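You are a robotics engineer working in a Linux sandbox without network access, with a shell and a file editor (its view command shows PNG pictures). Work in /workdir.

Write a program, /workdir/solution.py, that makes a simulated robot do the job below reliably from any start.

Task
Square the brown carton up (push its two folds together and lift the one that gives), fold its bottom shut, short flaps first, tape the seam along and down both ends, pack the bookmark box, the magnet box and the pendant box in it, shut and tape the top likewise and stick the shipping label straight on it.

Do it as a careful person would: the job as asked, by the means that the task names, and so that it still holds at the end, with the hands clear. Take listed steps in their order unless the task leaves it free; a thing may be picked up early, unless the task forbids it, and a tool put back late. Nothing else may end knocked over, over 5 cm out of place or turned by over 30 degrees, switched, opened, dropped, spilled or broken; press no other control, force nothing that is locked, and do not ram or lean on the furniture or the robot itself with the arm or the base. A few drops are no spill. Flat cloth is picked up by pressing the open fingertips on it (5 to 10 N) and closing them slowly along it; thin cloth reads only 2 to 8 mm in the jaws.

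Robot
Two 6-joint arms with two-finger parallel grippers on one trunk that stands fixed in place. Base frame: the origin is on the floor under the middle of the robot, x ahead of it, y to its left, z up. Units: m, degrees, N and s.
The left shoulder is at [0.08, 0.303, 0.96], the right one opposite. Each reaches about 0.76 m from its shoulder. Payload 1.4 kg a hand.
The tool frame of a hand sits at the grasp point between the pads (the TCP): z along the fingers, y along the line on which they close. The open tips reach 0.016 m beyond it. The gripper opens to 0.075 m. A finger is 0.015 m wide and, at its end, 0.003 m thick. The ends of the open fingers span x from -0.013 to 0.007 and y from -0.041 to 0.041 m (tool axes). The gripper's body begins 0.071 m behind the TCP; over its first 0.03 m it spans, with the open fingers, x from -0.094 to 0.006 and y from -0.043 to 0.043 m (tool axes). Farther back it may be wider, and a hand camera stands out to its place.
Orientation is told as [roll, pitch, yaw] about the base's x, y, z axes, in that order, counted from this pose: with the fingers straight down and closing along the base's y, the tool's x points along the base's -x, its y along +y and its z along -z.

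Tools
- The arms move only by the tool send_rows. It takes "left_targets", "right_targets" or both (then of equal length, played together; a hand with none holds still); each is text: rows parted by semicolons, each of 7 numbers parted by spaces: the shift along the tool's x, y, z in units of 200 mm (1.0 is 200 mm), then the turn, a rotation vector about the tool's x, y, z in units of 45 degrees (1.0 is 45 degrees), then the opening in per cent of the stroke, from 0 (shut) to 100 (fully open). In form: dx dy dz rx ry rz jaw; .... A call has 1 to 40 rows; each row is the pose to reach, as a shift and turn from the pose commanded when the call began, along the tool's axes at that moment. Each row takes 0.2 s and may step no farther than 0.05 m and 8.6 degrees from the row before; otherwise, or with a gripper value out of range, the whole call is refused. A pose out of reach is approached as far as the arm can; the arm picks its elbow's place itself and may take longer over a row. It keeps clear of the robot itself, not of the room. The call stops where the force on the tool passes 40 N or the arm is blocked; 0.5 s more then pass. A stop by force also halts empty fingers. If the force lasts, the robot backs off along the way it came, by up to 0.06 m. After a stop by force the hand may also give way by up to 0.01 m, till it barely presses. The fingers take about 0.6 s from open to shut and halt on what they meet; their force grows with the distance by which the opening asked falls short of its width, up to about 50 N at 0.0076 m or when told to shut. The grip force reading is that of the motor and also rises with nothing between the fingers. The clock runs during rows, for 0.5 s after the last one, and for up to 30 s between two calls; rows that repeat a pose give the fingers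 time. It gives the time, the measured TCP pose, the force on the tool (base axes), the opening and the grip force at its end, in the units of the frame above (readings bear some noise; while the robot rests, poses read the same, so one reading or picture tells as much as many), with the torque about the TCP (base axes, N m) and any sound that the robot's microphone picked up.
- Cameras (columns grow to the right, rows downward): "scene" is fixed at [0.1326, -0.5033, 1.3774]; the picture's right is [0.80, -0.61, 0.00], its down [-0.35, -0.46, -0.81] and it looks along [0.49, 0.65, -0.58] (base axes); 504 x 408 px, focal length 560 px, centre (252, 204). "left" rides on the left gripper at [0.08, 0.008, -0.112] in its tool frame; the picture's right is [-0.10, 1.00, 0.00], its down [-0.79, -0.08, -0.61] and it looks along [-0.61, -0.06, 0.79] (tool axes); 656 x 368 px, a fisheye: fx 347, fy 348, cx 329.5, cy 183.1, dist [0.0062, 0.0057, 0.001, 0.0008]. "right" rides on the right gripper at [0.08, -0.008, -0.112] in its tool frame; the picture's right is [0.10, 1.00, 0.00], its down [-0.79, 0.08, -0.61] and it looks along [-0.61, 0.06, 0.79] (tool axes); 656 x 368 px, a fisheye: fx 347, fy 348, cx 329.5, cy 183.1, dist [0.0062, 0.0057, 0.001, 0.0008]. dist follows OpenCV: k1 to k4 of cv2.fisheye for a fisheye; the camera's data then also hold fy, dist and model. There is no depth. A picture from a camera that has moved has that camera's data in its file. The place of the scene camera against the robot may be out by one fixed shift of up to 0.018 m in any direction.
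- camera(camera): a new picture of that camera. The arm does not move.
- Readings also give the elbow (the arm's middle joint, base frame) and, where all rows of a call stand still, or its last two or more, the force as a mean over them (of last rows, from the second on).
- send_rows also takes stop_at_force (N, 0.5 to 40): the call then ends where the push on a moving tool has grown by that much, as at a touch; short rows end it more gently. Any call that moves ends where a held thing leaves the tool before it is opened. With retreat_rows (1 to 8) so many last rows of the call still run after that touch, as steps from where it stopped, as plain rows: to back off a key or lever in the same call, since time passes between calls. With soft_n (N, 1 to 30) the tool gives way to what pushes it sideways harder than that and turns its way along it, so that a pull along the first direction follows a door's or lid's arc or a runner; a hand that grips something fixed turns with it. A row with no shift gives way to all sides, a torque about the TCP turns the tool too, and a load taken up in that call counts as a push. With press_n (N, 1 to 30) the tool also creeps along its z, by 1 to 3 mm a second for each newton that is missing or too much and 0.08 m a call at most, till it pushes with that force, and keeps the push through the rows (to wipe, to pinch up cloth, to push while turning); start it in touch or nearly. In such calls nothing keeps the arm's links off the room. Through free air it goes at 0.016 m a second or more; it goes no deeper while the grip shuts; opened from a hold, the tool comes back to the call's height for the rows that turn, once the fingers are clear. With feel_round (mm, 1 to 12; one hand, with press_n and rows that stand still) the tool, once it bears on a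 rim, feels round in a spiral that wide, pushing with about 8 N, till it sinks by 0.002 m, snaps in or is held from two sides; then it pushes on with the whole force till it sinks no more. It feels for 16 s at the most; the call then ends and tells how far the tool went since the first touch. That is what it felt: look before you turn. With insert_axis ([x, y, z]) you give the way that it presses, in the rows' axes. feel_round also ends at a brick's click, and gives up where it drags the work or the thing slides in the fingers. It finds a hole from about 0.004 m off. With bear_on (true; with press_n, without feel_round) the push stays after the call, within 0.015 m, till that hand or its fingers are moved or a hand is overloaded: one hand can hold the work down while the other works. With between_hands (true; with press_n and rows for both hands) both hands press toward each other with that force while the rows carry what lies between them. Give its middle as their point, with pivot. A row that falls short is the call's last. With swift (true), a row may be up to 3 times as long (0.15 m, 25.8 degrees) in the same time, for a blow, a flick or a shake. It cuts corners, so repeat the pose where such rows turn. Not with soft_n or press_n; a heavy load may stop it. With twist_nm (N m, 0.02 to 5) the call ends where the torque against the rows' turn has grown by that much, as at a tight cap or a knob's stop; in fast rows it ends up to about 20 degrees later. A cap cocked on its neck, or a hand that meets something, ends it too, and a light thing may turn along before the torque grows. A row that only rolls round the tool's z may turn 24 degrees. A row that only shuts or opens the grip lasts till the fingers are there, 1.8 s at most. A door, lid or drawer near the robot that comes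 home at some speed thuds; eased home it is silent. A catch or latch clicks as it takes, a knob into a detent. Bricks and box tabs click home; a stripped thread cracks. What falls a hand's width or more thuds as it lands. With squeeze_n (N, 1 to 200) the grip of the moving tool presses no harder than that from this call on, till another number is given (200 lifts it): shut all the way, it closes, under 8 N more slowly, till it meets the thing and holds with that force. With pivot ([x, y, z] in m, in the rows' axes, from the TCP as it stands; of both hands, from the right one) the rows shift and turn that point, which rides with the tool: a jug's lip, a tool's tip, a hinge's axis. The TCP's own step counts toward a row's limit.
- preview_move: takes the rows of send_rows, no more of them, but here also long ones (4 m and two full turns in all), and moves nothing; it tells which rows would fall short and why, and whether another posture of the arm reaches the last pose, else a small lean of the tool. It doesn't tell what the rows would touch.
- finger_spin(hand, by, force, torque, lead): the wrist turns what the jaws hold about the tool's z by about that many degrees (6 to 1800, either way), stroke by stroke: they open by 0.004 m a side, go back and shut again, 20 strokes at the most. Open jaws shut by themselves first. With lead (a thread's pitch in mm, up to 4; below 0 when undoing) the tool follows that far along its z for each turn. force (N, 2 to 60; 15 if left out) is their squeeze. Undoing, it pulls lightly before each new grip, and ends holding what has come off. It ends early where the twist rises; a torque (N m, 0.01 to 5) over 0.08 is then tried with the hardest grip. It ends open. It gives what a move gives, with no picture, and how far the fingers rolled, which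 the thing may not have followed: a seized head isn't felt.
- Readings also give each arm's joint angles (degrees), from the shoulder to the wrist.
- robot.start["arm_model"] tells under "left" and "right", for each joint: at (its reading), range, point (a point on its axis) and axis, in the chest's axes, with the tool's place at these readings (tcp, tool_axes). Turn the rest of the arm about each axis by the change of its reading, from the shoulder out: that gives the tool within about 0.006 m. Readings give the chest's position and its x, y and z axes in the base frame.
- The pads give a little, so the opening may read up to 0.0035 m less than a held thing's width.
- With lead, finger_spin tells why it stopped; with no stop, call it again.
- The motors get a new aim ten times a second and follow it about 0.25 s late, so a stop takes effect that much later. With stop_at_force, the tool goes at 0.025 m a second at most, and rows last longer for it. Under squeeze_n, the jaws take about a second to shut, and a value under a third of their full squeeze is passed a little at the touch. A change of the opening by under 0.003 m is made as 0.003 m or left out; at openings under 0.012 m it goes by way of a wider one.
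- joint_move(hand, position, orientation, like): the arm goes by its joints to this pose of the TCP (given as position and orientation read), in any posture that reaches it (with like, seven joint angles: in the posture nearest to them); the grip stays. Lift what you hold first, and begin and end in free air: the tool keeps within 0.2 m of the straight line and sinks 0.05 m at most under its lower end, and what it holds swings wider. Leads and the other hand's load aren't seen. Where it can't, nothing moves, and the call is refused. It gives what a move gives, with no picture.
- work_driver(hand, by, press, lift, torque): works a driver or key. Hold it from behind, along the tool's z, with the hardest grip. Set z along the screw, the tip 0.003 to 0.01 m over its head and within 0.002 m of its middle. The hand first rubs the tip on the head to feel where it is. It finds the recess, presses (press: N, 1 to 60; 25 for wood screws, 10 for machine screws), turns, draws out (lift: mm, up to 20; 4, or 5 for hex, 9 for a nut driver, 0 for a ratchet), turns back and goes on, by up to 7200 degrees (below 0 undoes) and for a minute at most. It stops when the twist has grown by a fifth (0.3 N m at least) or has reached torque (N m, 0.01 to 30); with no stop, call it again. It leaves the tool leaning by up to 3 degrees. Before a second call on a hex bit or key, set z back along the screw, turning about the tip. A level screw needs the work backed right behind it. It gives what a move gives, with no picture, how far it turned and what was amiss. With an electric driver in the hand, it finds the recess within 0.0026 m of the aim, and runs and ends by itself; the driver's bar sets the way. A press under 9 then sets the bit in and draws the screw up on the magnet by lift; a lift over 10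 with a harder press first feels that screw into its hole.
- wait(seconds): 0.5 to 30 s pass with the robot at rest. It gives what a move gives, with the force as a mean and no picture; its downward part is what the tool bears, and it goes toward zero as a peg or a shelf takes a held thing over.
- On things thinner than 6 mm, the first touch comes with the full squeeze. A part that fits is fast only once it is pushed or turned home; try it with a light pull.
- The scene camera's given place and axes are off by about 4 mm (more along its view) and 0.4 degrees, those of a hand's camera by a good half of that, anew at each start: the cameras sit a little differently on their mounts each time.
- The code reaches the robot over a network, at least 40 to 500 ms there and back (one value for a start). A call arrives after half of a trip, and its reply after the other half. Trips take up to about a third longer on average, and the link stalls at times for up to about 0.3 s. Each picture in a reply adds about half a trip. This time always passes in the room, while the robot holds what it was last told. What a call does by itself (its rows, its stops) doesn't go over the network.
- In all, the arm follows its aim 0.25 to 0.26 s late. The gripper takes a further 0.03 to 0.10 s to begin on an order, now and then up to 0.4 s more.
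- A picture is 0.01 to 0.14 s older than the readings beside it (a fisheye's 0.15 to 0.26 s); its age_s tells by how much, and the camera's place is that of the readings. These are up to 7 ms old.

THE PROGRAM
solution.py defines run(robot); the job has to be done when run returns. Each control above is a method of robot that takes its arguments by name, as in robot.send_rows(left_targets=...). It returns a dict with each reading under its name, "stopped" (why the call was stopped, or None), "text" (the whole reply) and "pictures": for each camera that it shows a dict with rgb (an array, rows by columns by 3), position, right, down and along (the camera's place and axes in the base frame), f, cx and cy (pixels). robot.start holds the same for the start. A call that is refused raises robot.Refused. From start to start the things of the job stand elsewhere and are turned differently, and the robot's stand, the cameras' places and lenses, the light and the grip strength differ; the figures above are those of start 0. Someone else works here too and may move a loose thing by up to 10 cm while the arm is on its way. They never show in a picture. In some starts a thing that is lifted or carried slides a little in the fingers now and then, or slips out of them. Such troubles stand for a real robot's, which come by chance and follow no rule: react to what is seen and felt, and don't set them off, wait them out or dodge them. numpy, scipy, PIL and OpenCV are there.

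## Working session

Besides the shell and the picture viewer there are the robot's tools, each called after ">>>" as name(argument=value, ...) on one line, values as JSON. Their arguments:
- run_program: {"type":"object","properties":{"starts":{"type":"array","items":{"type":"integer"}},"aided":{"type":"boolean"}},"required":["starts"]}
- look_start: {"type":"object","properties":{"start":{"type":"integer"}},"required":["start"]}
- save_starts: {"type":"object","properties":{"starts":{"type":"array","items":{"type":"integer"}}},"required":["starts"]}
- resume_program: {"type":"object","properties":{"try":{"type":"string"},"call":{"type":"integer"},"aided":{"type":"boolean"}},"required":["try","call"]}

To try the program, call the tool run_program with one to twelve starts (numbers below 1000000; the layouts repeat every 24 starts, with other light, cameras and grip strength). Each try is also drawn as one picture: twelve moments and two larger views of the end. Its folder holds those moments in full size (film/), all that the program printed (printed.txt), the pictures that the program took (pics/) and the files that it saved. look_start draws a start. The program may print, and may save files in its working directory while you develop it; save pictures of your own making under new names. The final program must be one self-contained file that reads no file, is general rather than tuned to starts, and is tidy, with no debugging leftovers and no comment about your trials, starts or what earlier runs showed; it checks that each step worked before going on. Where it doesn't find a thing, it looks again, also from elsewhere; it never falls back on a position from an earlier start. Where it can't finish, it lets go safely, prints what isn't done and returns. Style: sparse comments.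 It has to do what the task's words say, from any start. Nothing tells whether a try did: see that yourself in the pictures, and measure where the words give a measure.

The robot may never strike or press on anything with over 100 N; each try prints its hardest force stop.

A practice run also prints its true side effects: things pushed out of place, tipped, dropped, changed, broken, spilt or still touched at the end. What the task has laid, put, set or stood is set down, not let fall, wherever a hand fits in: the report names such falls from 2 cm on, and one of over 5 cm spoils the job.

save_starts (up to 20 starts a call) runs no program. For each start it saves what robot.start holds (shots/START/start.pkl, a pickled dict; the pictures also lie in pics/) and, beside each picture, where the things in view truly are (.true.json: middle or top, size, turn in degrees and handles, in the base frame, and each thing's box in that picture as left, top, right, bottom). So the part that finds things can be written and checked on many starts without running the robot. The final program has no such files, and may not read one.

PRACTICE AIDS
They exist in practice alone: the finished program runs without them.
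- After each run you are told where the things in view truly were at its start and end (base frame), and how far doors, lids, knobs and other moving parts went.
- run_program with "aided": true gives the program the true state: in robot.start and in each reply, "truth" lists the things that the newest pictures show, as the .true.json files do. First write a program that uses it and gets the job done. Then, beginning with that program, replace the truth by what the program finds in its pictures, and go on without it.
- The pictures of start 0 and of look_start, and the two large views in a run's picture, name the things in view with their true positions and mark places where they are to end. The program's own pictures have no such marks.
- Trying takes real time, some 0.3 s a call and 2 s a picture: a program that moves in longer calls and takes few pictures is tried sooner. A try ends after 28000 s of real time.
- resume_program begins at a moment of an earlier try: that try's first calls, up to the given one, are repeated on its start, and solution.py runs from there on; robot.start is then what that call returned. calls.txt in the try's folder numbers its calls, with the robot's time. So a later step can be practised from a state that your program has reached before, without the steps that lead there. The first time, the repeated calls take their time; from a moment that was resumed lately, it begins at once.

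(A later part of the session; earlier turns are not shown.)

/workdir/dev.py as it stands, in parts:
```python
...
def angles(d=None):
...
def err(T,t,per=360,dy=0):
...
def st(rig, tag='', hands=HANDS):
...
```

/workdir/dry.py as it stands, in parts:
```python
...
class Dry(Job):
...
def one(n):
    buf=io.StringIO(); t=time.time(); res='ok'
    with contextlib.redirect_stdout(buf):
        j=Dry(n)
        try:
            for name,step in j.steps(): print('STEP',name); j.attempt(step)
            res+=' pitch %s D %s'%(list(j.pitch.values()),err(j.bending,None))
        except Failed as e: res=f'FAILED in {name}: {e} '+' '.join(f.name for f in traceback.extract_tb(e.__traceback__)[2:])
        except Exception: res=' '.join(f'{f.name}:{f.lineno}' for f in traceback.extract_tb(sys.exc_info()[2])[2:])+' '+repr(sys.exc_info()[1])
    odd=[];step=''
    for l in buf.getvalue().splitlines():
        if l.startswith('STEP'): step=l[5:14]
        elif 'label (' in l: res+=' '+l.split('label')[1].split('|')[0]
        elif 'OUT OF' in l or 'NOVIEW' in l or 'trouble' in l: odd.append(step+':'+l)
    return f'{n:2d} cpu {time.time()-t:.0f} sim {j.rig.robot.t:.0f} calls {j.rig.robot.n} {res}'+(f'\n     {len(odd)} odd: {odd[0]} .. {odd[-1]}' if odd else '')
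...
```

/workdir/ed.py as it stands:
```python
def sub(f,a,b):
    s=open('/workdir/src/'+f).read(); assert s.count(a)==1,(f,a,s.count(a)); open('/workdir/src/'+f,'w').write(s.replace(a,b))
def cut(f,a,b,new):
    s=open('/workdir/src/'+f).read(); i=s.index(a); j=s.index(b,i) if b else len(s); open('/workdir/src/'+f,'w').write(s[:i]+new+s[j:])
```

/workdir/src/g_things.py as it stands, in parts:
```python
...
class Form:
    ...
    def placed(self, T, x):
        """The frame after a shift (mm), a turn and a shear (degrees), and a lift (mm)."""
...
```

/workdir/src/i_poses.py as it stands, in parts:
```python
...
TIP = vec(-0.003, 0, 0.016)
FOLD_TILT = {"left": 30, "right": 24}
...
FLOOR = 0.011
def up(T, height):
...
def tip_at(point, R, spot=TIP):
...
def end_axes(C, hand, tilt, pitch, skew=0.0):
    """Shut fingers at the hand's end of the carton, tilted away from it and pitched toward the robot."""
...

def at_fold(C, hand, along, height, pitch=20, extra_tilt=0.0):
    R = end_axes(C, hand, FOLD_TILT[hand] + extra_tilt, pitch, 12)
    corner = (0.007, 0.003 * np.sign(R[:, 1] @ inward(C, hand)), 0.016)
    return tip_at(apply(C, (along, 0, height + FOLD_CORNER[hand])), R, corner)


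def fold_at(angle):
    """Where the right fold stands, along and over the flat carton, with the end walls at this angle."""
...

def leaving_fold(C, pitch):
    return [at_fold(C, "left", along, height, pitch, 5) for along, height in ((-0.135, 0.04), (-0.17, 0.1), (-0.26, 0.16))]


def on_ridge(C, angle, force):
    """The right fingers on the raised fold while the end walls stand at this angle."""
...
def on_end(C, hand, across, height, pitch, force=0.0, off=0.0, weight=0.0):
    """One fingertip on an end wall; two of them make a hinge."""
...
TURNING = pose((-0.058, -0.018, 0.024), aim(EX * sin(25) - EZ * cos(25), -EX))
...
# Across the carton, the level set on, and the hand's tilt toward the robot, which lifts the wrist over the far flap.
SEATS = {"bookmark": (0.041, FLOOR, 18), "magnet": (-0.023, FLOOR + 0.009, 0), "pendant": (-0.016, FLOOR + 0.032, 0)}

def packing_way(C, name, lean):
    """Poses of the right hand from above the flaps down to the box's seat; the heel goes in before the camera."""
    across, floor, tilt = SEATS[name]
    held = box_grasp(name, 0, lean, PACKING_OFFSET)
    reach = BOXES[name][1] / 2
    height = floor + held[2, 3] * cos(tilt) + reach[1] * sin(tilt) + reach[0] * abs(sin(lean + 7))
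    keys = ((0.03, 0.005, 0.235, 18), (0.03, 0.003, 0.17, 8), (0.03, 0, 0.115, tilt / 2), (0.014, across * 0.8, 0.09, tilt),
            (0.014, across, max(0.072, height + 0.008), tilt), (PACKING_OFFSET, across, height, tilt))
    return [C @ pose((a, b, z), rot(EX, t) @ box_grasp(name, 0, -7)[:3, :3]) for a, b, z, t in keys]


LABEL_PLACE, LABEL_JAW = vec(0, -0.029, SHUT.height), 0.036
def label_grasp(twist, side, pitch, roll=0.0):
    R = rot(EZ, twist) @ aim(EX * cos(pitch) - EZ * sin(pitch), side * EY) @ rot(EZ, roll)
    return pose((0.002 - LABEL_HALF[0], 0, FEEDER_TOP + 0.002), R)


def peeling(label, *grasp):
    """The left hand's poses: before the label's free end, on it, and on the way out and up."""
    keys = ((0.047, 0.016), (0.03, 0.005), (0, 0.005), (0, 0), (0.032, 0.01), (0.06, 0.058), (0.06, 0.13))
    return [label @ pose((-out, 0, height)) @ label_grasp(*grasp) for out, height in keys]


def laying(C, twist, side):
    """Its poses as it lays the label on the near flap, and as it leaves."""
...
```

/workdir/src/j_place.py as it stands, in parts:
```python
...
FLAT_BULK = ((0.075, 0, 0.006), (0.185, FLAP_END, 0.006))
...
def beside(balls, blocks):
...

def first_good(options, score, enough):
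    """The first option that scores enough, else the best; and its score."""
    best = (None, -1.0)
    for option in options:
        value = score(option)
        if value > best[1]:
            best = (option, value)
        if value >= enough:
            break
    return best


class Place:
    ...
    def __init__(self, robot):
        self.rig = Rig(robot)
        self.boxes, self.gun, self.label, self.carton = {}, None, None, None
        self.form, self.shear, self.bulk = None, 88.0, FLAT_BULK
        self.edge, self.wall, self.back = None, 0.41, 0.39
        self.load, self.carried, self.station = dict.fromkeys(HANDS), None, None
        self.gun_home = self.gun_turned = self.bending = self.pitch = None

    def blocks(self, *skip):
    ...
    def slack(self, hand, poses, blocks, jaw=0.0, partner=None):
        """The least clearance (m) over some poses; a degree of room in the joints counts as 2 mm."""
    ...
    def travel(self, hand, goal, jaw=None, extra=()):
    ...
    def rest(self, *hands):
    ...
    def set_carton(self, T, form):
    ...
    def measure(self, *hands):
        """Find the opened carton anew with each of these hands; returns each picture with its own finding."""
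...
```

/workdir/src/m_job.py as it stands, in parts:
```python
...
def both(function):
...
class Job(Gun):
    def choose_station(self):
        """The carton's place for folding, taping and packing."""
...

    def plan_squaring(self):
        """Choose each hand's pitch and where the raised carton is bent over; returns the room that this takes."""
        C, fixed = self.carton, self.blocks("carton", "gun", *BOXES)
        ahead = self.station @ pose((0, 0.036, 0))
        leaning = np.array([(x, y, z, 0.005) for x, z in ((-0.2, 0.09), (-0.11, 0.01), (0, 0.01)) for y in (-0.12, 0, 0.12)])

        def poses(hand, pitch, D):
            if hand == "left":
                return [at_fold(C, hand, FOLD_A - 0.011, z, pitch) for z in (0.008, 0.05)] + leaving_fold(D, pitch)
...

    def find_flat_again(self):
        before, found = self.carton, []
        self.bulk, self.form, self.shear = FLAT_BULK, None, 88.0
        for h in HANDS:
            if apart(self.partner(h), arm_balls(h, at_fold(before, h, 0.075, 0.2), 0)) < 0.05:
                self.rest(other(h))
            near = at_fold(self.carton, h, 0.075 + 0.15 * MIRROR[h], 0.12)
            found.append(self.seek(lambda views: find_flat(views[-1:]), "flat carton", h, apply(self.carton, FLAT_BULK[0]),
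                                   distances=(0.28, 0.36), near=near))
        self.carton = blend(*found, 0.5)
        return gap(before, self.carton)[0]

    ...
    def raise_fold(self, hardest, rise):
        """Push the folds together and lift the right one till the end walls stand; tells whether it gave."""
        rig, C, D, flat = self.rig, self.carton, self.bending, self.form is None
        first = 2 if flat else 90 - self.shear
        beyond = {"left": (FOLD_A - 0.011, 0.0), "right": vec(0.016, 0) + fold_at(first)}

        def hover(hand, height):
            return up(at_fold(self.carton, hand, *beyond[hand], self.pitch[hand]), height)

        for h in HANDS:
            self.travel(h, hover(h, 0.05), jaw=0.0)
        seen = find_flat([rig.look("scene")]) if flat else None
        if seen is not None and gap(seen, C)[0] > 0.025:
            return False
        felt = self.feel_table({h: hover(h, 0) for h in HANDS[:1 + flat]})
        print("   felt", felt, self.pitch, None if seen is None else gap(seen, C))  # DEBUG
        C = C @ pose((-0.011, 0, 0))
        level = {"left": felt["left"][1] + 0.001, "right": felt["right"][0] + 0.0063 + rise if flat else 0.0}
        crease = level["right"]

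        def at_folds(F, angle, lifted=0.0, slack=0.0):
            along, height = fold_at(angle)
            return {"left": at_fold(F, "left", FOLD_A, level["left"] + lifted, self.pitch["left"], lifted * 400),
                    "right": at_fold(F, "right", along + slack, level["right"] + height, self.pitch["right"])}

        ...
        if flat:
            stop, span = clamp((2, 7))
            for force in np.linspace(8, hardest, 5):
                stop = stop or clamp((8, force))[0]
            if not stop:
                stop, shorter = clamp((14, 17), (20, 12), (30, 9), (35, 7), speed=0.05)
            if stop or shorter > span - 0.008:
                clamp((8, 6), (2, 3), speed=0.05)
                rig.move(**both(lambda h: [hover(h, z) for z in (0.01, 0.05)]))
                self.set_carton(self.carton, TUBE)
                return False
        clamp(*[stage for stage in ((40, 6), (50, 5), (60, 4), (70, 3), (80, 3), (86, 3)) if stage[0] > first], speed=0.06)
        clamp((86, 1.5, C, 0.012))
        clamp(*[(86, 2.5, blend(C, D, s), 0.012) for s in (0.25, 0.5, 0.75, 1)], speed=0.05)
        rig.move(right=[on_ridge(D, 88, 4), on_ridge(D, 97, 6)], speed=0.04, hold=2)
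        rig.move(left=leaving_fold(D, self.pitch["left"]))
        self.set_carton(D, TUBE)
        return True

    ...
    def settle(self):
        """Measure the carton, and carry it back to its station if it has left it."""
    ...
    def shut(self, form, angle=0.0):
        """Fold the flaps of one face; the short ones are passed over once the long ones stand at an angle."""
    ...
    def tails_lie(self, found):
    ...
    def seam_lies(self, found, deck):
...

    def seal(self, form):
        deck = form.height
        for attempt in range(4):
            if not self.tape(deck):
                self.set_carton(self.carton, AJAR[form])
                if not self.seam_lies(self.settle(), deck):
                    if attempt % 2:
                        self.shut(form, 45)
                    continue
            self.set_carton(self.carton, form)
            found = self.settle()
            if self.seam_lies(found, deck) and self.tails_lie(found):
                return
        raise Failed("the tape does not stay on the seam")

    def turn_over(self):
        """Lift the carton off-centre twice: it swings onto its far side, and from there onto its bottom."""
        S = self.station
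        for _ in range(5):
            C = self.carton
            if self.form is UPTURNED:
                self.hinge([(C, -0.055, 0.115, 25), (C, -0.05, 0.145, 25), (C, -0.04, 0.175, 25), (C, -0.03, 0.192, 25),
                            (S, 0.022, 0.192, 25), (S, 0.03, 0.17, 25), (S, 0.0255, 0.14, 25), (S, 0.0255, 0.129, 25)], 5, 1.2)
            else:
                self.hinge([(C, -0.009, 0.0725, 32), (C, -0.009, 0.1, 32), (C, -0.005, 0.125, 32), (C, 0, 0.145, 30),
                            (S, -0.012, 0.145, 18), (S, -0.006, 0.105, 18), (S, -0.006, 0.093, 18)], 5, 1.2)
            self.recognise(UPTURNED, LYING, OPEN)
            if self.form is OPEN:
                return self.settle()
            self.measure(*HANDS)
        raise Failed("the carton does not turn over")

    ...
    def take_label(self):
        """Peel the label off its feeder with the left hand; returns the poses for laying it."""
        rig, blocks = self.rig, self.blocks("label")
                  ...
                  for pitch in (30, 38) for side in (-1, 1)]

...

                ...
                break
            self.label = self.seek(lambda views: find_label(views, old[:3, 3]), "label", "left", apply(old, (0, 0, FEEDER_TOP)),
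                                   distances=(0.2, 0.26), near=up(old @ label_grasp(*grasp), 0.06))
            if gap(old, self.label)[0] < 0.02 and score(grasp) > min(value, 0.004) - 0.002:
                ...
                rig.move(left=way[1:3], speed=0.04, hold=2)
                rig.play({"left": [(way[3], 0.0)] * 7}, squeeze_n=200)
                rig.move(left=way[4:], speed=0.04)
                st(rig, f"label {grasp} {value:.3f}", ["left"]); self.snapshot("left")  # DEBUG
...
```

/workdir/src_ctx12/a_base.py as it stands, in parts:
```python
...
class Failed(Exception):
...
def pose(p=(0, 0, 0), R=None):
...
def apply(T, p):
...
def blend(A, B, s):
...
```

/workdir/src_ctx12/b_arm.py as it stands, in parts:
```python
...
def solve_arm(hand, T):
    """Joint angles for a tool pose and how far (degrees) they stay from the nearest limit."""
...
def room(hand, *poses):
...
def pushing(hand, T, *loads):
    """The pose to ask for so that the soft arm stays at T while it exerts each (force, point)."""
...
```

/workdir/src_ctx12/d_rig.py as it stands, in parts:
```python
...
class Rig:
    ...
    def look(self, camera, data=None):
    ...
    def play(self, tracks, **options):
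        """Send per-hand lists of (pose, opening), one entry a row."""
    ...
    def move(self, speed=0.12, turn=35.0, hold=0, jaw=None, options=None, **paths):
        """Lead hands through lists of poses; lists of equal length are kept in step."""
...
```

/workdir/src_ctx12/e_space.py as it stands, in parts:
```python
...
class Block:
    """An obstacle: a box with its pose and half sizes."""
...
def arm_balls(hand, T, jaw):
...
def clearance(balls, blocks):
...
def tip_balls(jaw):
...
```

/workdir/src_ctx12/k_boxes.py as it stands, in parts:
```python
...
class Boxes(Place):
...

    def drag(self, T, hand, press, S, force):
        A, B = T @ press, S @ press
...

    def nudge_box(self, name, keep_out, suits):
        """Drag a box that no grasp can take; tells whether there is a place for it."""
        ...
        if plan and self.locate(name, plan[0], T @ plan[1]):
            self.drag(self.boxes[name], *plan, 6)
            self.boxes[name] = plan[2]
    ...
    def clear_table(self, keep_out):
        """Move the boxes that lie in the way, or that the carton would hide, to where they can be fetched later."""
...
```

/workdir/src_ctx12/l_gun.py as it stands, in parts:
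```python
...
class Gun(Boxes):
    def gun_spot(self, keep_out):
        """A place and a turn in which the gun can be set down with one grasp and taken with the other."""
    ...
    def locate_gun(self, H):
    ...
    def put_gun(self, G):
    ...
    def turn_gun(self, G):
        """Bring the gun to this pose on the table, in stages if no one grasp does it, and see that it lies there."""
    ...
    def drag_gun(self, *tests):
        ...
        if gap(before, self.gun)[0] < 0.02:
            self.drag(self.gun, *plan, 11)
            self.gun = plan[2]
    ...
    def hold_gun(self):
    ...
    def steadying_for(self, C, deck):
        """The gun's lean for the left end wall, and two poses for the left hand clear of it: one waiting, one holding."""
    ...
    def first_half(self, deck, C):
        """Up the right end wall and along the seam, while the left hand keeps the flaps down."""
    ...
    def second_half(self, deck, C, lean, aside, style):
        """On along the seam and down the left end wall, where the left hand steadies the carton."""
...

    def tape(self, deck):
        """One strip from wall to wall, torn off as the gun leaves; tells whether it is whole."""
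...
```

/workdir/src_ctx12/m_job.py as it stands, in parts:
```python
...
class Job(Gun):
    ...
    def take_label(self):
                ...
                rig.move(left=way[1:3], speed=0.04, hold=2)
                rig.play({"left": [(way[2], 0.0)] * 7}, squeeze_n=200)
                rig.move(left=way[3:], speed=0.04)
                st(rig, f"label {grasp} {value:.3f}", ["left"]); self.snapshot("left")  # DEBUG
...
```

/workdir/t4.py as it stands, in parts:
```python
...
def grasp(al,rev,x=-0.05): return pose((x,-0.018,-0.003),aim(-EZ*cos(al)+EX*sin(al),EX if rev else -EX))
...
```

```bash
cd /workdir && python3 - <<'E'
from ed import *
import re
s=open('src/k_boxes.py').read()
a=s.index('    def drag(self, T, hand, press, S, force):'); b=s.index('    def nudge_box')
s=s[:a]+'''    def drag(self, T, S, presses, force):
        """Slide a thing from T to S under the fingertips, whose poses on it are given for one hand or both."""
        def way(hand):
            A, M, B = [blend(T, S, s) @ presses[hand] for s in (0, 0.5, 1)]
            pull = (B[:3, 3] - A[:3, 3]) / max(gap(A, B)[0], 0.02) * force / 2
            keys = ((A, 0), (A, pull), (M, pull), (B, pull), (B, 0))
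            return [A] + [pushing(hand, H, (along - EZ * force, apply(H, TIP))) for H, along in keys]

        self.rest(*[h for h in HANDS if h not in presses])
        for h, press in presses.items():
            self.travel(h, up(T @ press, 0.04), jaw=0.0)
        self.rig.move(speed=0.04, turn=15, hold=1, **{h: way(h) for h in presses})
        st(self.rig, "drag")  # DEBUG
        self.rig.move(speed=0.06, **{h: [up(S @ press, z) for z in (0, 0.04)] for h, press in presses.items()})

'''+s[b:]
s=s.replace("self.drag(self.boxes[name], *plan, 6)","self.drag(self.boxes[name], plan[2], {plan[0]: plan[1]}, 6)")
open('src/k_boxes.py','w').write(s)
sub('l_gun.py',"self.drag(self.gun, *plan, 11)","self.drag(self.gun, plan[2], {plan[0]: plan[1]}, 11)")
s=open('src/m_job.py').read()
a=s.index('    def plan_squaring(self):'); b=s.index('    def find_flat_again')
s=s[:a]+'''    def plan_sliding(self):
        """A pose of the flat carton in which both hands get at its folds, and their poses for sliding it there."""
        C, fixed = self.carton, self.blocks("carton", "gun", *BOXES)

        def score(F):
            return min(self.slack(h, [before_fold(F, h, z) for z in (0.008, 0.05)], fixed) for h in HANDS)

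        def press_for(hand, places):
            options = [on_flat(hand, along, across, pitch) for pitch in (8, 16) for across in (-0.03, -0.07) for along in places]
            return first_good(options, lambda press: self.slack(hand, [blend(C, F, s) @ press for s in (0, 0.5, 1)], fixed), 0.015)[0]

        if score(C) > 0.008:
            return C, {}
        F = first_good([blend(C, self.station @ pose((-0.03, 0.02, 0)), s) for s in (0.25, 0.4, 0.55, 0.7, 0.85, 1)], score, 0.02)[0]
        return F, {"left": press_for("left", (-0.04, 0.0)), "right": press_for("right", (0.19, 0.15))}

    def plan_squaring(self, C):
        """Choose where the raised carton is bent over; returns the room that the squaring takes."""
        fixed, ahead = self.blocks("carton", "gun", *BOXES), self.station @ pose((0, 0.036, 0))
        leaning = np.array([(x, y, z, 0.005) for x, z in ((-0.2, 0.09), (-0.11, 0.01), (0, 0.01)) for y in (-0.12, 0, 0.12)])

        def score(D):
            right = [at_fold(D, "right", *fold_at(86))] + [on_ridge(D, a, 6) for a in (88, 134)]
            return min(self.slack("right", right, fixed), self.slack("left", leaving_fold(D), fixed), beside(placed(D, leaning), fixed),
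                       *[room(h, on_end(D, h, -0.036, HALF_W, 30)) * 0.002 for h in HANDS])

        within = sorted((C @ pose((s, 0, 0)) for s in np.arange(0.05, 0.111, 0.02)), key=lambda D: gap(D, ahead)[0])
        D = self.bending = first_good([blend(D, ahead, s) for s in (0, 0.25, 0.5, 0.75, 1) for D in within], score, 0.012)[0]
        tube = D @ pose((0, -0.036, 0))
        return ([Block(blend(C, D, s), (HALF_L, FLAP_END - 0.005, 0.1)) for s in (0.5, 1)] + [Block(D, (0.13, 0.11, 0.1))]
                + [footprint(C, h, before_fold(C, h, 0.008)) for h in HANDS]
                + [Block(blend(tube, self.station, s), (HALF_L + 0.012, HALF_W + 0.015, 0.1)) for s in (0, 0.25, 0.5, 0.75)])

    def make_room(self):
        for _ in range(4):
            self.choose_station()
            C, (F, presses) = self.carton, self.plan_sliding()
            keep_out = self.plan_squaring(F) + [Block(self.station, (HALF_L + 0.02, HALF_W + 0.025, 0.1))]
            for way in [blend(C, F, s) for s in (0.5, 1) if presses]:
                keep_out += [Block(way @ pose(FLAT_BULK[0]), FLAT_BULK[1])] + [footprint(way, h, way @ presses[h]) for h in HANDS]
            self.rest("left")
            if self.gun_home is None:
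                self.locate_gun(self.gun @ TURNING)
                self.gun_home = self.gun
            self.gun_turned = self.gun_spot(keep_out)
            self.turn_gun(self.gun_turned)
            self.clear_table(keep_out)
            if self.find_flat_again() < 0.02:
                if not presses:
                    return
                self.drag(self.carton, F, presses, 6)
                self.carton = F
                self.find_flat_again()
                print("   slid", gap(C, F), gap(self.carton, F))  # DEBUG
        raise Failed("the flat carton does not come to lie within reach")

'''+s[b:]
s=s.replace('''            return up(at_fold(self.carton, hand, *beyond[hand], self.pitch[hand]), height)''','''            return up(before_fold(self.carton, hand, 0, first), height)''')
s=s.replace('''        beyond = {"left": (FOLD_A - 0.011, 0.0), "right": vec(0.016, 0) + fold_at(first)}
''','')
s=s.replace('''print("   felt", felt, self.pitch, None''','''print("   felt", felt, None''')
s=s.replace('''level["left"] + lifted, self.pitch["left"], lifted * 400)''','''level["left"] + lifted, lifted * 400)''')
s=s.replace('''level["right"] + height, self.pitch["right"])}''','''level["right"] + height)}''')
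s=s.replace('''leaving_fold(D, self.pitch["left"])''','''leaving_fold(D)''')
open('src/m_job.py','w').write(s)
sub('j_place.py',"self.gun_home = self.gun_turned = self.bending = self.pitch = None","self.gun_home = self.gun_turned = self.bending = None")
sub('i_poses.py','''def at_fold(C, hand, along, height, pitch=20, extra_tilt=0.0):
    R = end_axes(C, hand, FOLD_TILT[hand] + extra_tilt, pitch, 12)''','''def at_fold(C, hand, along, height, extra_tilt=0.0):
    R = end_axes(C, hand, FOLD_TILT[hand] + extra_tilt, 20, 12)''')
sub('i_poses.py','''def leaving_fold(C, pitch):
    return [at_fold(C, "left", along, height, pitch, 5) for''','''def before_fold(C, hand, height, angle=2):
    along, raised = (FOLD_A - 0.011, 0) if hand == "left" else vec(0.016, 0) + fold_at(angle)
    return at_fold(C, hand, along, raised + height)


def on_flat(hand, along, across, pitch):
    """The shut fingers on top of the flat carton, in its frame."""
    return tip_at((along, across, np.interp(along, (FOLD_A, 0.04), (0.0068, 0.0122)) + 0.002), end_axes(np.eye(4), hand, 35, pitch))


def leaving_fold(C):
    return [at_fold(C, "left", along, height, 5) for''')
sub('j_place.py','''def first_good(''','''def footprint(C, hand, T):
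    """The room, lined up with the frame C, that a hand at T takes near the table."""
    balls = placed(inv(C), np.vstack([arm_balls(hand, T, 0), placed(T, tip_balls(0))]))
    low = balls[balls[:, 2] - balls[:, 3] < 0.048]
    a, b = (low[:, :3] - low[:, 3:]).min(0), (low[:, :3] + low[:, 3:]).max(0)
    return Block(C @ pose((a + b) / 2), (b - a) / 2 + (0.004, 0.004, 0.1))


def first_good(''')
s=open('src/m_job.py').read()
s=s.replace('''
        def hover(hand, height):
            return up(before_fold(self.carton, hand, 0, first), height)

''','').replace('hover(h, 0.05)','before_fold(C, h, 0.05, first)').replace('hover(h, 0)','before_fold(C, h, 0, first)').replace('hover(h, z)','before_fold(self.carton, h, z)')
open('src/m_job.py','w').write(s)
s=open('dry.py').read().replace("res+=' pitch %s D %s'%(list(j.pitch.values()),err(j.bending,None))","res+=' D %s'%err(j.bending,None)").replace("elif 'label (' in l:","elif 'slid' in l: res+=' slid %.0f %.0f'%(lambda g:(g[0]*1000,g[1]))(eval(l.split('slid')[1].split(')')[0]+')'))\n        elif 'label (' in l:")
open('dry.py','w').write(s)
E
grep -n "hover\|pitch" src/m_job.py | head -20; sed -n '/def raise_fold/,/def at_folds/p' src/m_job.py; time python3 dry.py 5 16 17 21 7 11
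```

```text
35:            options = [on_flat(hand, along, across, pitch) for pitch in (8, 16) for across in (-0.03, -0.07) for along in places]
187:        """Take the carton between two fingertips and lead them through keys of (frame, across, height, pitch)."""
203:            self.hinge([(blend(start, self.station, s), 0, height, pitch) for s, height, pitch in keys], force, 1.2)
350:        grasps = [(twist, side, pitch, roll) for roll in (0, -8, 8, -15, 15) for twist in (0, -12, 12, -24, 24, -32, 32)
351:                  for pitch in (30, 38) for side in (-1, 1)]
    def raise_fold(self, hardest, rise):
        """Push the folds together and lift the right one till the end walls stand; tells whether it gave."""
        rig, C, D, flat = self.rig, self.carton, self.bending, self.form is None
        first = 2 if flat else 90 - self.shear
        for h in HANDS:
            self.travel(h, before_fold(C, h, 0.05, first), jaw=0.0)
        seen = find_flat([rig.look("scene")]) if flat else None
        if seen is not None and gap(seen, C)[0] > 0.025:
            return False
        felt = self.feel_table({h: before_fold(C, h, 0, first) for h in HANDS[:1 + flat]})
        print("   felt", felt, None if seen is None else gap(seen, C))  # DEBUG
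        C = C @ pose((-0.011, 0, 0))
        level = {"left": felt["left"][1] + 0.001, "right": felt["right"][0] + 0.0063 + rise if flat else 0.0}
        crease = level["right"]

        def at_folds(F, angle, lifted=0.0, slack=0.0):
 5 cpu 72 sim 840 calls 337 ok D (459 -128 -99) slid 58 14  (0, -1, 30, 0) 0.048 
16 cpu 76 sim 842 calls 342 ok D (467 -131 -99) slid 37 12  (0, -1, 30, 0) 0.047 
17 cpu 79 sim 849 calls 345 ok D (451 -170 -89) slid 58 37  (0, -1, 30, 0) 0.036 
21 cpu 79 sim 835 calls 334 ok D (450 -150 -89) slid 50 28  (-12, -1, 30, 0) 0.029 
 7 cpu 65 sim 816 calls 320 ok D (501 -120 -65)  (0, -1, 30, 0) 0.035 
11 cpu 64 sim 801 calls 318 ok D (435 -125 -90)  (0, -1, 30, 0) 0.036 
real	3m40.263s
user	7m9.234s
sys	0m2.356s
```

```bash
cd /workdir && for s in 26 27 28 31 32 33 35 37 38; do echo -n "$s: "; sed -n '/^-- 8/,/^-- 9/p' runs/065_start$s/log.txt | grep "seat\|stopped" | cut -c1-120 | tr '\n' ' '; echo; done; sed -n '/^-- 8/,/^-- 9/p' runs/065_start32/log.txt | cut -c1-150; grep -n "stopped" runs/065_start35/log.txt | cut -c1-200
```

```text
26: [#375 711s] seat | r p=[ 0.408 -0.142  0.798] e=[0. 1. 1.] F=[ 0.6  0.5 -0.2] o=51.3 
27: [#393 832s] seat | r p=[ 0.402 -0.145  0.798] e=[ 2. -1.  2.] F=[ 0.3  0.  -0.1] o=51.5 
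28: [#388 755s] seat | r p=[ 0.413 -0.138  0.791] e=[-1.  1.  2.] F=[-0.2 -0.3 -0.5] o=50.9 
31: [#482 891s] seat | r p=[ 0.411 -0.138  0.791] e=[ 1. -1.  1.] F=[ 0.3  0.9 -0.4] o=51.5 
32: [#377 777s] seat | r p=[ 0.405 -0.145  0.799] e=[ 0. -1.  2.] F=[ 0.  -0.1  0.2] o=51.1 
33: [#363 712s] seat | r p=[ 0.444 -0.153  0.792] e=[0. 2. 2.] F=[-0.6  0.1 -1.2] o=51.0 
35: [#407 920s] seat | r p=[ 0.408 -0.14   0.797] e=[ 1. -1.  0.] F=[-0.5 -1.  -0.6] o=50.9 
37: [#376 780s] seat | r p=[ 0.407 -0.163  0.791] e=[-0.  0.  2.] F=[ 0.1  0.2 -0.3] o=51.1 
38: [#372 672s] seat | r p=[ 0.4   -0.153  0.796] e=[-1. -0.  2.] F=[0.  0.5 0. ] o=51.1 
-- 8 packing the magnet box 12:51:53
      fit right [ 0.3  1.7 -0.6  0.  -4.1] 0.80
      box magnet 1 0.47 [7.5 0.  2. ] 0.96
      box magnet 1 0.37 [-1.5 -1.5  0. ] 0.98
[#377 777s] seat | r p=[ 0.405 -0.145  0.799] e=[ 0. -1.  2.] F=[ 0.  -0.1  0.2] o=51.1
      inside magnet 0.56
   carton true-in-frame [19. -7. 52.] yaw -3.0 z-axis [-1.    0.03  0.  ] kb=90 fb=90 lb=90 lW=88 rb=90 | p 12 27 3.0 | gun 20 25 3.0
   cpu 4
== 8 done at call 384, 786 s
-- 9 packing the pendant box 12:53:52
12:   !#75 {'stopped in row 7 (right hand)': 'the held thing left the tool; the commanded pose is now the measured one', 'stopped': 'stopped in row 7 (right hand): the held thing left the tool; the co
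238:   !#534 {'stopped in row 1 (right hand)': 'the held thing left the tool; the commanded pose is now the measured one', 'stopped': 'stopped in row 1 (right hand): the held thing left the tool; the 
271:   !#611 {'stopped in row 1 (left hand)': 'the force on the tool passed its limit at 50 N (the readings are from after the stop); the commanded pose is now the measured one', 'stopped': 'stopped i
```

```bash
cd /workdir && python3 - <<'E'
from ed import *
sub('i_poses.py','"magnet": (-0.023, FLOOR + 0.009, 0)','"magnet": (-0.023, FLOOR, 0)')
sub('i_poses.py','''    height = floor + held[2, 3] * cos(tilt) + reach[1] * sin(tilt) + reach[0] * abs(sin(lean + 7))
''','''    height = floor + held[2, 3] * cos(tilt) + reach[1] * sin(tilt) + reach[0] * abs(sin(lean + 7))
    height = max(height, 0.047 - 0.1 * sin(tilt))
''')
E
sed -n 228,290p runs/065_start35/log.txt | cut -c1-150 | grep -v "fit \|cpu"; python3 tx.py 065_start35 607 613 | cut -c1-170
```

```text
   !#520 {'heard': 'rip, rip, rip, rip'}
   !#521 {'heard': 'rip, rip'}
     roll [-90.   0. 114.] [ 3.517 -0.491  5.8  ] rip, rip, rip, riprip, rip
     roll [-122.   -1.   93.] [-0.078 -0.703  2.2  ] rip
     roll [-120.   -0.   89.] [-6.078 -0.79   2.4  ] rip
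     roll [-119.    1.   55.] [-1.871 -0.959  1.8  ] rip
     roll [-134.   -0.   56.] [ 4.329 -0.865  1.8  ] 
   !#530 {'heard': 'snap'}
     roll [-51.   3. 212.] [-2.174  2.333  2.1  ] snap
   taped True kb=90 kt=90 fb=90 ft=90 lb=90 lt=90 lW=88 rb=90 rt=90
   !#534 {'stopped in row 1 (right hand)': 'the held thing left the tool; the commanded pose is now the measured one', 'stopped': 'stopped in row 1 (r
  SLIPPED gun [ 0.449 -0.525  0.808]
   steadying (0.0446, 86) [ -0.023  -0.038 -34.566  64.287 -41.33 ]
     roll [133.  -0.  55.] [0.5   0.016 0.8  ] 
     roll [121.   2.  57.] [ 7.434 -0.969  0.   ] rip
     roll [ 90. -10. 111.] [-0.109  0.297  2.2  ] rip
   !#560 {'heard': 'rip, rip, rip'}
     roll [ 22.  -5. 109.] [ 1.277 -2.461  8.7  ] rip, rip, rip
   !#563 {'heard': 'rip, rip, rip, rip'}
   !#564 {'heard': 'rip, rip'}
     roll [-91.   1. 114.] [-2.845  1.412  5.1  ] rip, rip, rip, riprip, rip
     roll [-122.   -4.   96.] [ 1.609 -0.25   2.3  ] 
     roll [-119.   -1.   90.] [-8.421  0.538 -0.7  ] rip
     roll [-119.   -0.   59.] [-1.328 -2.343  3.1  ] rip
     roll [-135.   -2.   61.] [-0.743  1.377  0.9  ] 
   !#573 {'heard': 'snap'}
     roll [-51.   2. 213.] [-0.693 -0.222 -0.3  ] snap
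   taped True kb=90 kt=90 fb=90 ft=90 lb=90 lt=90 lW=88 rb=90 rt=90
      tape left 15/15 [0.402 0.673 0.666 0.368]
      tape left 15/15 [0.378 0.544 0.542 0.377]
      tape right 15/15 [0.348 0.581 0.556 0.353]
   carton true-in-frame [-0.  7. 52.] yaw 1.0 z-axis [-1.    0.03  0.  ] kb=90 kt=90 fb=90 ft=90 lb=90 lt=90 lW=88 rb=90 rt=90 |  gun -10 3 0.0
== 11 done at call 586, 1354 s
-- 12 putting the tape gun back 13:16:08
   carton true-in-frame [-0.  7. 52.] yaw 1.0 z-axis [-1.    0.03  0.  ] kb=90 kt=90 fb=90 ft=90 lb=90 lt=90 lW=88 rb=90 rt=90 |  gun -16 2 2.1
== 12 done at call 601, 1384 s
-- 13 sticking the label on 13:17:01
   !#611 {'stopped in row 1 (left hand)': 'the force on the tool passed its limit at 50 N (the readings are from after the stop); the commanded pose i
[#613 1410s] label (0, -1, 30, 0) 0.035 | l p=[0.458 0.156 0.942] e=[-1. -1. -5.] F=[-0.2  1.  -1.3] o=0.2
   carton true-in-frame [-4.  5. 52.] yaw -0.1 z-axis [-1.    0.03  0.  ] kb=90 kt=90 fb=90 ft=90 lb=90 lt=90 lW=88 rb=90 rt=90 |  gun -16 2 2.1
== 13 done at call 628, 1453 s
-- 14 clearing the hands 13:19:44
   carton true-in-frame [-4.  5. 52.] yaw -0.1 z-axis [-1.    0.03  0.  ] kb=90 kt=90 fb=90 ft=90 lb=90 lt=90 lW=88 rb=90 rt=90 |  gun -16 2 2.1
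== 14 done at call 630, 1455 s
607 1397.0 L [0.5289 0.1684 0.8974] [-2.5 0.8 0.9] 0.0 R [0.3794 -0.2767 1.0395] [1.3 -22.1 5.6] [0.6 -0.1 0.1] 0.0  
609 1399.6 L [0.4783 0.1577 0.8418] [-0.5 -0.7 1.1] 0.025 R [0.3794 -0.2767 1.0395] [1.3 -22.1 5.6] [0.9 -0.2 -0.6] 0.0  
610 1402.3 L [0.5264 0.1592 0.8302] [-1.0 -0.3 1.3] 0.025 R [0.3794 -0.2767 1.0395] [1.3 -22.1 5.6] [1.8 -0.3 -0.9] 0.0  
611 1403.5 L [0.5306 0.1574 0.8425] [4.1 -0.9 -1.7] 0.0002 R [0.3793 -0.2763 1.0398] [1.3 -22.1 5.7] [-1.8 -0.1 -1.9] 0.0  stopped in row 1 (left hand): the force on the 
612 1404.9 L [0.5303 0.1576 0.8423] [2.2 -1.0 0.8] 0.0002 R [0.3793 -0.2763 1.0398] [1.3 -22.1 5.7] [-1.2 -0.1 -0.4] 0.0  
613 1410.0 L [0.465 0.158 0.9528] [-0.2 1.0 -1.3] 0.0002 R [0.3793 -0.2763 1.0398] [1.3 -22.1 5.7] [-0.5 0.2 -1.9] 0.0  
```

```bash
cd /workdir && python3 - <<'E'
from ed import *
sub('i_poses.py',"keys = ((0.047, 0.016), (0.03, 0.005), (0, 0.005), (0, 0), (0.032, 0.01), (0.06, 0.058), (0.06, 0.13))","keys = ((0.047, 0.012), (0.03, 0), (0, 0), (0.032, 0.005), (0.06, 0.052), (0.06, 0.124))")
sub('i_poses.py',"    return pose((0.002 - LABEL_HALF[0], 0, FEEDER_TOP + 0.002), R)","    return tip_at((0.015 - LABEL_HALF[0], 0, FEEDER_TOP), R, (0, 0, 0.016))")
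sub('m_job.py','''rig.play({"left": [(way[3], 0.0)] * 7}, squeeze_n=200)
                rig.move(left=way[4:], speed=0.04)''','''rig.play({"left": [(way[2], 0.0)] * 7}, squeeze_n=200)
                rig.move(left=way[3:], speed=0.04)''')
s=open('src/m_job.py').read()
a=s.index('    def seal(self, form):'); b=s.index('    def turn_over')
s=s[:a]+'''    def seal(self, form):
        for attempt in range(4):
            if attempt or self.form is not form:
                self.tape(form)
            if self.form is form or self.seam_lies(self.settle(), form.height):
                self.set_carton(self.carton, form)
                found = self.settle()
                if self.seam_lies(found, form.height) and self.tails_lie(found):
                    return
            elif attempt % 2:
                self.shut(form, 45)
        raise Failed("the tape does not stay on the seam")

'''+s[b:]
open('src/m_job.py','w').write(s)
s=open('src/l_gun.py').read()
a=s.index('    def tape(self, deck):')
s=s[:a]+'''    def tape(self, form):
        """One strip from wall to wall, torn off as the gun leaves; the carton takes the form only if that is whole."""
        self.hold_gun()
        C, deck = self.carton, form.height
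        self.measure("left")
        if gap(C, self.carton)[0] < 0.02 and gap(C, self.carton)[1] < 7:
            self.carton = C
            plan = self.steadying_for(C, deck)
            good = self.first_half(deck, C) and self.second_half(deck, C, *plan)
            self.rig.look("scene"); print("   taped", good, angles())  # DEBUG
            self.set_carton(self.carton, form if good else AJAR[form])
        self.put_gun(self.gun_turned)
'''
open('src/l_gun.py','w').write(s)
E
python3 dry.py 3 8 && ./go.sh
```

```text
 3 cpu 62 sim 825 calls 320 ok D (397 -84 -89)  (-24, -1, 38, 15) 0.004 
 8 cpu 66 sim 807 calls 318 ok D (392 -156 -71)  (-24, -1, 30, 0) 0.012 
```

```bash
cd /workdir && cat > t60.py <<'E'
from dry import *
for n in (3,8):
    j=Dry(n); j.choose_station(); j.set_carton(j.station,SHUT); j.boxes={}; blocks=j.blocks('label')
    for side in (-1,1):
      for pitch in (30,38,46):
        row=[]
        for twist in (0,-12,-18,-24,-32):
            P=peeling(j.label,twist,side,pitch,0); rs=[room('left',T) for T in P]; cs=[clearance(arm_balls('left',T,0.036),blocks) for T in P]
            q=solve_arm('left',P[int(np.argmin(rs))])[0]; lim=int(np.minimum(q-LOW,HIGH-q).argmin())+1
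            row.append(f'{min(rs):.0f}(k{np.argmin(rs)} j{lim})/{min(cs)*1000:.0f}(k{np.argmin(cs)})')
        print(n,side,pitch,*row)
E
python3 t60.py
```

```text
3 -1 30 -56(k4 j6)/-17(k0) -30(k4 j6)/-6(k0) -19(k4 j6)/4(k0) -10(k4 j6)/12(k1) 0(k4 j6)/12(k1)
3 -1 38 -54(k4 j6)/-13(k1) -32(k4 j6)/-2(k0) -23(k4 j6)/6(k0) -14(k4 j6)/15(k0) -3(k4 j6)/25(k4)
3 -1 46 -52(k4 j6)/-5(k3) -33(k4 j6)/4(k0) -24(k4 j6)/10(k0) -16(k4 j6)/17(k0) -6(k4 j6)/27(k4)
3 1 30 2(k5 j4)/-33(k1) 31(k4 j5)/-33(k1) 34(k4 j5)/-33(k1) 37(k4 j5)/-33(k1) 43(k4 j5)/-33(k1)
3 1 38 -13(k5 j4)/-22(k3) 34(k5 j4)/-22(k1) 41(k4 j5)/-22(k1) 44(k4 j5)/-22(k1) 49(k4 j5)/-22(k1)
3 1 46 -17(k5 j4)/-19(k1) 25(k5 j4)/-17(k1) 36(k5 j4)/-16(k3) 45(k5 j4)/-13(k1) 54(k5 j4)/-13(k1)
8 -1 30 -24(k4 j6)/5(k0) -6(k4 j6)/12(k1) 1(k4 j6)/12(k1) 7(k4 j6)/12(k1) 14(k4 j6)/12(k1)
8 -1 38 -27(k4 j6)/8(k0) -10(k4 j6)/26(k0) -3(k4 j6)/27(k1) 4(k4 j6)/27(k1) 12(k4 j6)/27(k1)
8 -1 46 -29(k4 j6)/15(k0) -13(k4 j6)/29(k0) -5(k4 j6)/37(k0) 1(k4 j6)/40(k1) 10(k4 j6)/40(k1)
8 1 30 22(k5 j5)/-17(k0) 40(k4 j5)/-22(k3) 44(k4 j5)/-26(k1) 49(k4 j5)/-29(k1) 44(k2 j6)/-29(k1)
8 1 38 8(k5 j4)/-10(k3) 38(k5 j5)/-15(k1) 47(k5 j5)/-15(k1) 54(k2 j6)/-16(k3) 47(k2 j6)/-22(k1)
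8 1 46 -16(k5 j4)/-2(k1) 25(k5 j4)/-2(k1) 35(k5 j4)/-5(k3) 43(k5 j4)/-11(k1) 49(k2 j6)/-11(k1)
```

```bash
cd /workdir && cat > t60.py <<'E'
from dry import *
for n in (3,8):
    j=Dry(n); j.choose_station(); j.set_carton(j.station,SHUT); j.boxes={}; blocks=j.blocks('label')
    for pitch in (24,30,38):
        for twist in (-24,-32,-40):
            P=peeling(j.label,twist,-1,pitch,0); rs=[round(room('left',T)) for T in P]; cs=[round(1000*clearance(arm_balls('left',T,0.036),blocks)) for T in P]
            print(n,pitch,twist,rs,cs,[round(room('left',T)) for T in laying(j.carton,twist,-1)])
E
python3 t60.py
```

```text
3 24 -24 [-4, -1, 3, -1, -6, -6] [12, 0, 0, 5, 15, 59] [19, 19, 19, 19, 18, 18]
3 24 -32 [6, 7, 10, 7, 4, 4] [12, 0, 0, 5, 22, 60] [-20, -16, -13, -3, 5, -11]
3 24 -40 [13, 14, 16, 14, 12, 12] [12, 0, 0, 5, 26, 60] [-41, -38, -35, -33, -29, -32]
3 30 -24 [-8, -5, -1, -6, -10, -10] [14, 12, 12, 17, 19, 60] [19, 19, 19, 19, 18, 18]
3 30 -32 [2, 4, 7, 4, 0, 0] [24, 12, 12, 17, 23, 60] [-20, -16, -13, -3, 5, -11]
3 30 -40 [10, 12, 14, 11, 9, 9] [24, 12, 12, 17, 27, 61] [-41, -38, -35, -33, -29, -32]
3 38 -24 [-12, -9, -5, -10, -14, -14] [15, 24, 27, 23, 21, 59] [19, 19, 19, 19, 18, 18]
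3 38 -32 [-2, 0, 4, 0, -3, -3] [27, 27, 27, 32, 25, 60] [-20, -16, -13, -3, 5, -11]
3 38 -40 [7, 9, 12, 9, 6, 6] [31, 27, 27, 32, 28, 61] [-41, -38, -35, -33, -29, -32]
8 24 -24 [11, 12, 14, 12, 10, 10] [12, 0, 0, 5, 41, 58] [19, 19, 19, 19, 18, 18]
8 24 -32 [17, 18, 20, 18, 16, 16] [12, 0, 2, 5, 46, 58] [-20, -16, -13, -3, 5, -11]
8 24 -40 [22, 23, 25, 23, 22, 22] [13, 5, 15, 8, 50, 58] [-41, -38, -35, -33, -29, -32]
8 30 -24 [8, 10, 12, 9, 7, 7] [24, 12, 12, 17, 42, 58] [19, 19, 19, 19, 18, 18]
8 30 -32 [15, 16, 18, 16, 14, 14] [24, 12, 13, 17, 47, 58] [-20, -16, -13, -3, 5, -11]
8 30 -40 [21, 22, 24, 22, 20, 20] [24, 14, 21, 19, 51, 59] [-41, -38, -35, -33, -29, -32]
8 38 -24 [5, 6, 9, 6, 4, 4] [39, 27, 27, 32, 44, 58] [19, 19, 19, 19, 18, 18]
8 38 -32 [13, 14, 16, 14, 12, 12] [39, 27, 27, 32, 48, 58] [-20, -16, -13, -3, 5, -11]
8 38 -40 [20, 21, 23, 21, 19, 19] [39, 28, 32, 33, 52, 58] [-41, -38, -35, -33, -29, -32]
```

```bash
cd /workdir && cat > t60.py <<'E'
from dry import *
j=Dry(3); j.choose_station(); C=j.station
keys = ((-0.045, 0.11), (-0.043, 0.067), (-0.05, 0.042), (-0.057, 0.015), (-0.09, 0.022), (-0.14, 0.07))
for twist in (-24,-28,-32):
    for p in (20,24,28):
        P=[C @ pose(LABEL_PLACE + (along, 0, height), label_grasp(twist, -1, p)[:3, :3]) for along, height in keys]
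        print(twist,p,[round(room('left',T)) for T in P],solve_arm('left',P[0])[0].round())
E
python3 t60.py
```

```text
-24 20 [19, 19, 19, 19, 18, 18] [30. 55. 55. 50. 21. 21.]
-24 24 [22, 23, 23, 23, 22, 21] [31. 56. 51. 56. 25. 19.]
-24 28 [18, 25, 27, 27, 26, 22] [31. 57. 46. 61. 29. 17.]
-28 20 [7, 16, 18, 18, 18, 5] [31. 65. 36. 69. 20. 10.]
-28 24 [2, 13, 18, 21, 22, 8] [31. 66. 31. 74. 24. 10.]
-28 28 [-5, 10, 16, 20, 26, 11] [32. 69. 24. 79. 28. 10.]
-32 20 [-20, -16, -13, -3, 5, -11] [31. 75. 16. 89. 20. -0.]
-32 24 [-20, -16, -13, 0, 9, -5] [31. 74. 16. 89. 24.  1.]
-32 28 [-21, -16, -13, 1, 11, -1] [32. 73. 16. 90. 28.  2.]
```

```bash
cd /workdir && python3 - <<'E'
from ed import *
sub('i_poses.py','''def peeling(label, *grasp):''','''def peeling(label, twist, side, pitch, roll):''')
sub('i_poses.py','''@ label_grasp(*grasp) for out, height in keys]''','''@ label_grasp(twist, side, pitch, roll * (0.3 + out / 0.08)) for out, height in keys]''')
sub('m_job.py',"for twist in (0, -12, 12, -24, 24, -32, 32)","for twist in (0, -12, 12, -20, 20, -28, 28)")
sub('m_job.py',"near=up(old @ label_grasp(*grasp), 0.06))","near=up(peeling(old, *grasp)[2], 0.06))")
E
cat > t60.py <<'E'
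from dry import *
for n in range(24):
    if n==22: continue
    j=Dry(n); j.choose_station(); j.set_carton(j.station,SHUT); j.boxes={}; blocks=j.blocks('label')
    grasps = [(twist, side, pitch, roll) for roll in (0, -8, 8, -15, 15) for twist in (0, -12, 12, -20, 20, -28, 28) for pitch in (30, 38) for side in (-1, 1)]
    g,v=first_good(grasps,lambda grasp:min(j.slack("left", peeling(j.label, *grasp), blocks, LABEL_JAW),room("left", *laying(j.carton, *grasp[:2])) * 0.002),0.01)
    print(n,g,round(v*1000),end='; ')
E
python3 t60.py; ./go.sh
```

```text
0 (0, -1, 30, 0) 50; 1 (0, -1, 30, 0) 41; 2 (0, -1, 30, 0) 48; 3 (-28, -1, 38, 15) 8; 4 (0, -1, 30, 0) 14; 5 (0, -1, 30, 0) 48; 6 (-12, -1, 30, 0) 28; 7 (0, -1, 30, 0) 35; 8 (-20, -1, 38, 8) 15; 9 (0, -1, 30, 0) 31; 10 (12, -1, 30, 0) 23; 11 (0, -1, 30, 0) 35; 12 (0, -1, 30, 0) 46; 13 (0, -1, 30, 0) 38; 14 (0, -1, 30, 0) 52; 15 (0, -1, 30, 0) 24; 16 (0, -1, 30, 0) 47; 17 (0, -1, 30, 0) 39; 18 (0, -1, 30, 0) 49; 19 (0, -1, 30, 0) 46; 20 (0, -1, 30, 0) 48; 21 (-12, -1, 30, 0) 29; 23 (0, -1, 30, 0) 44; 
```

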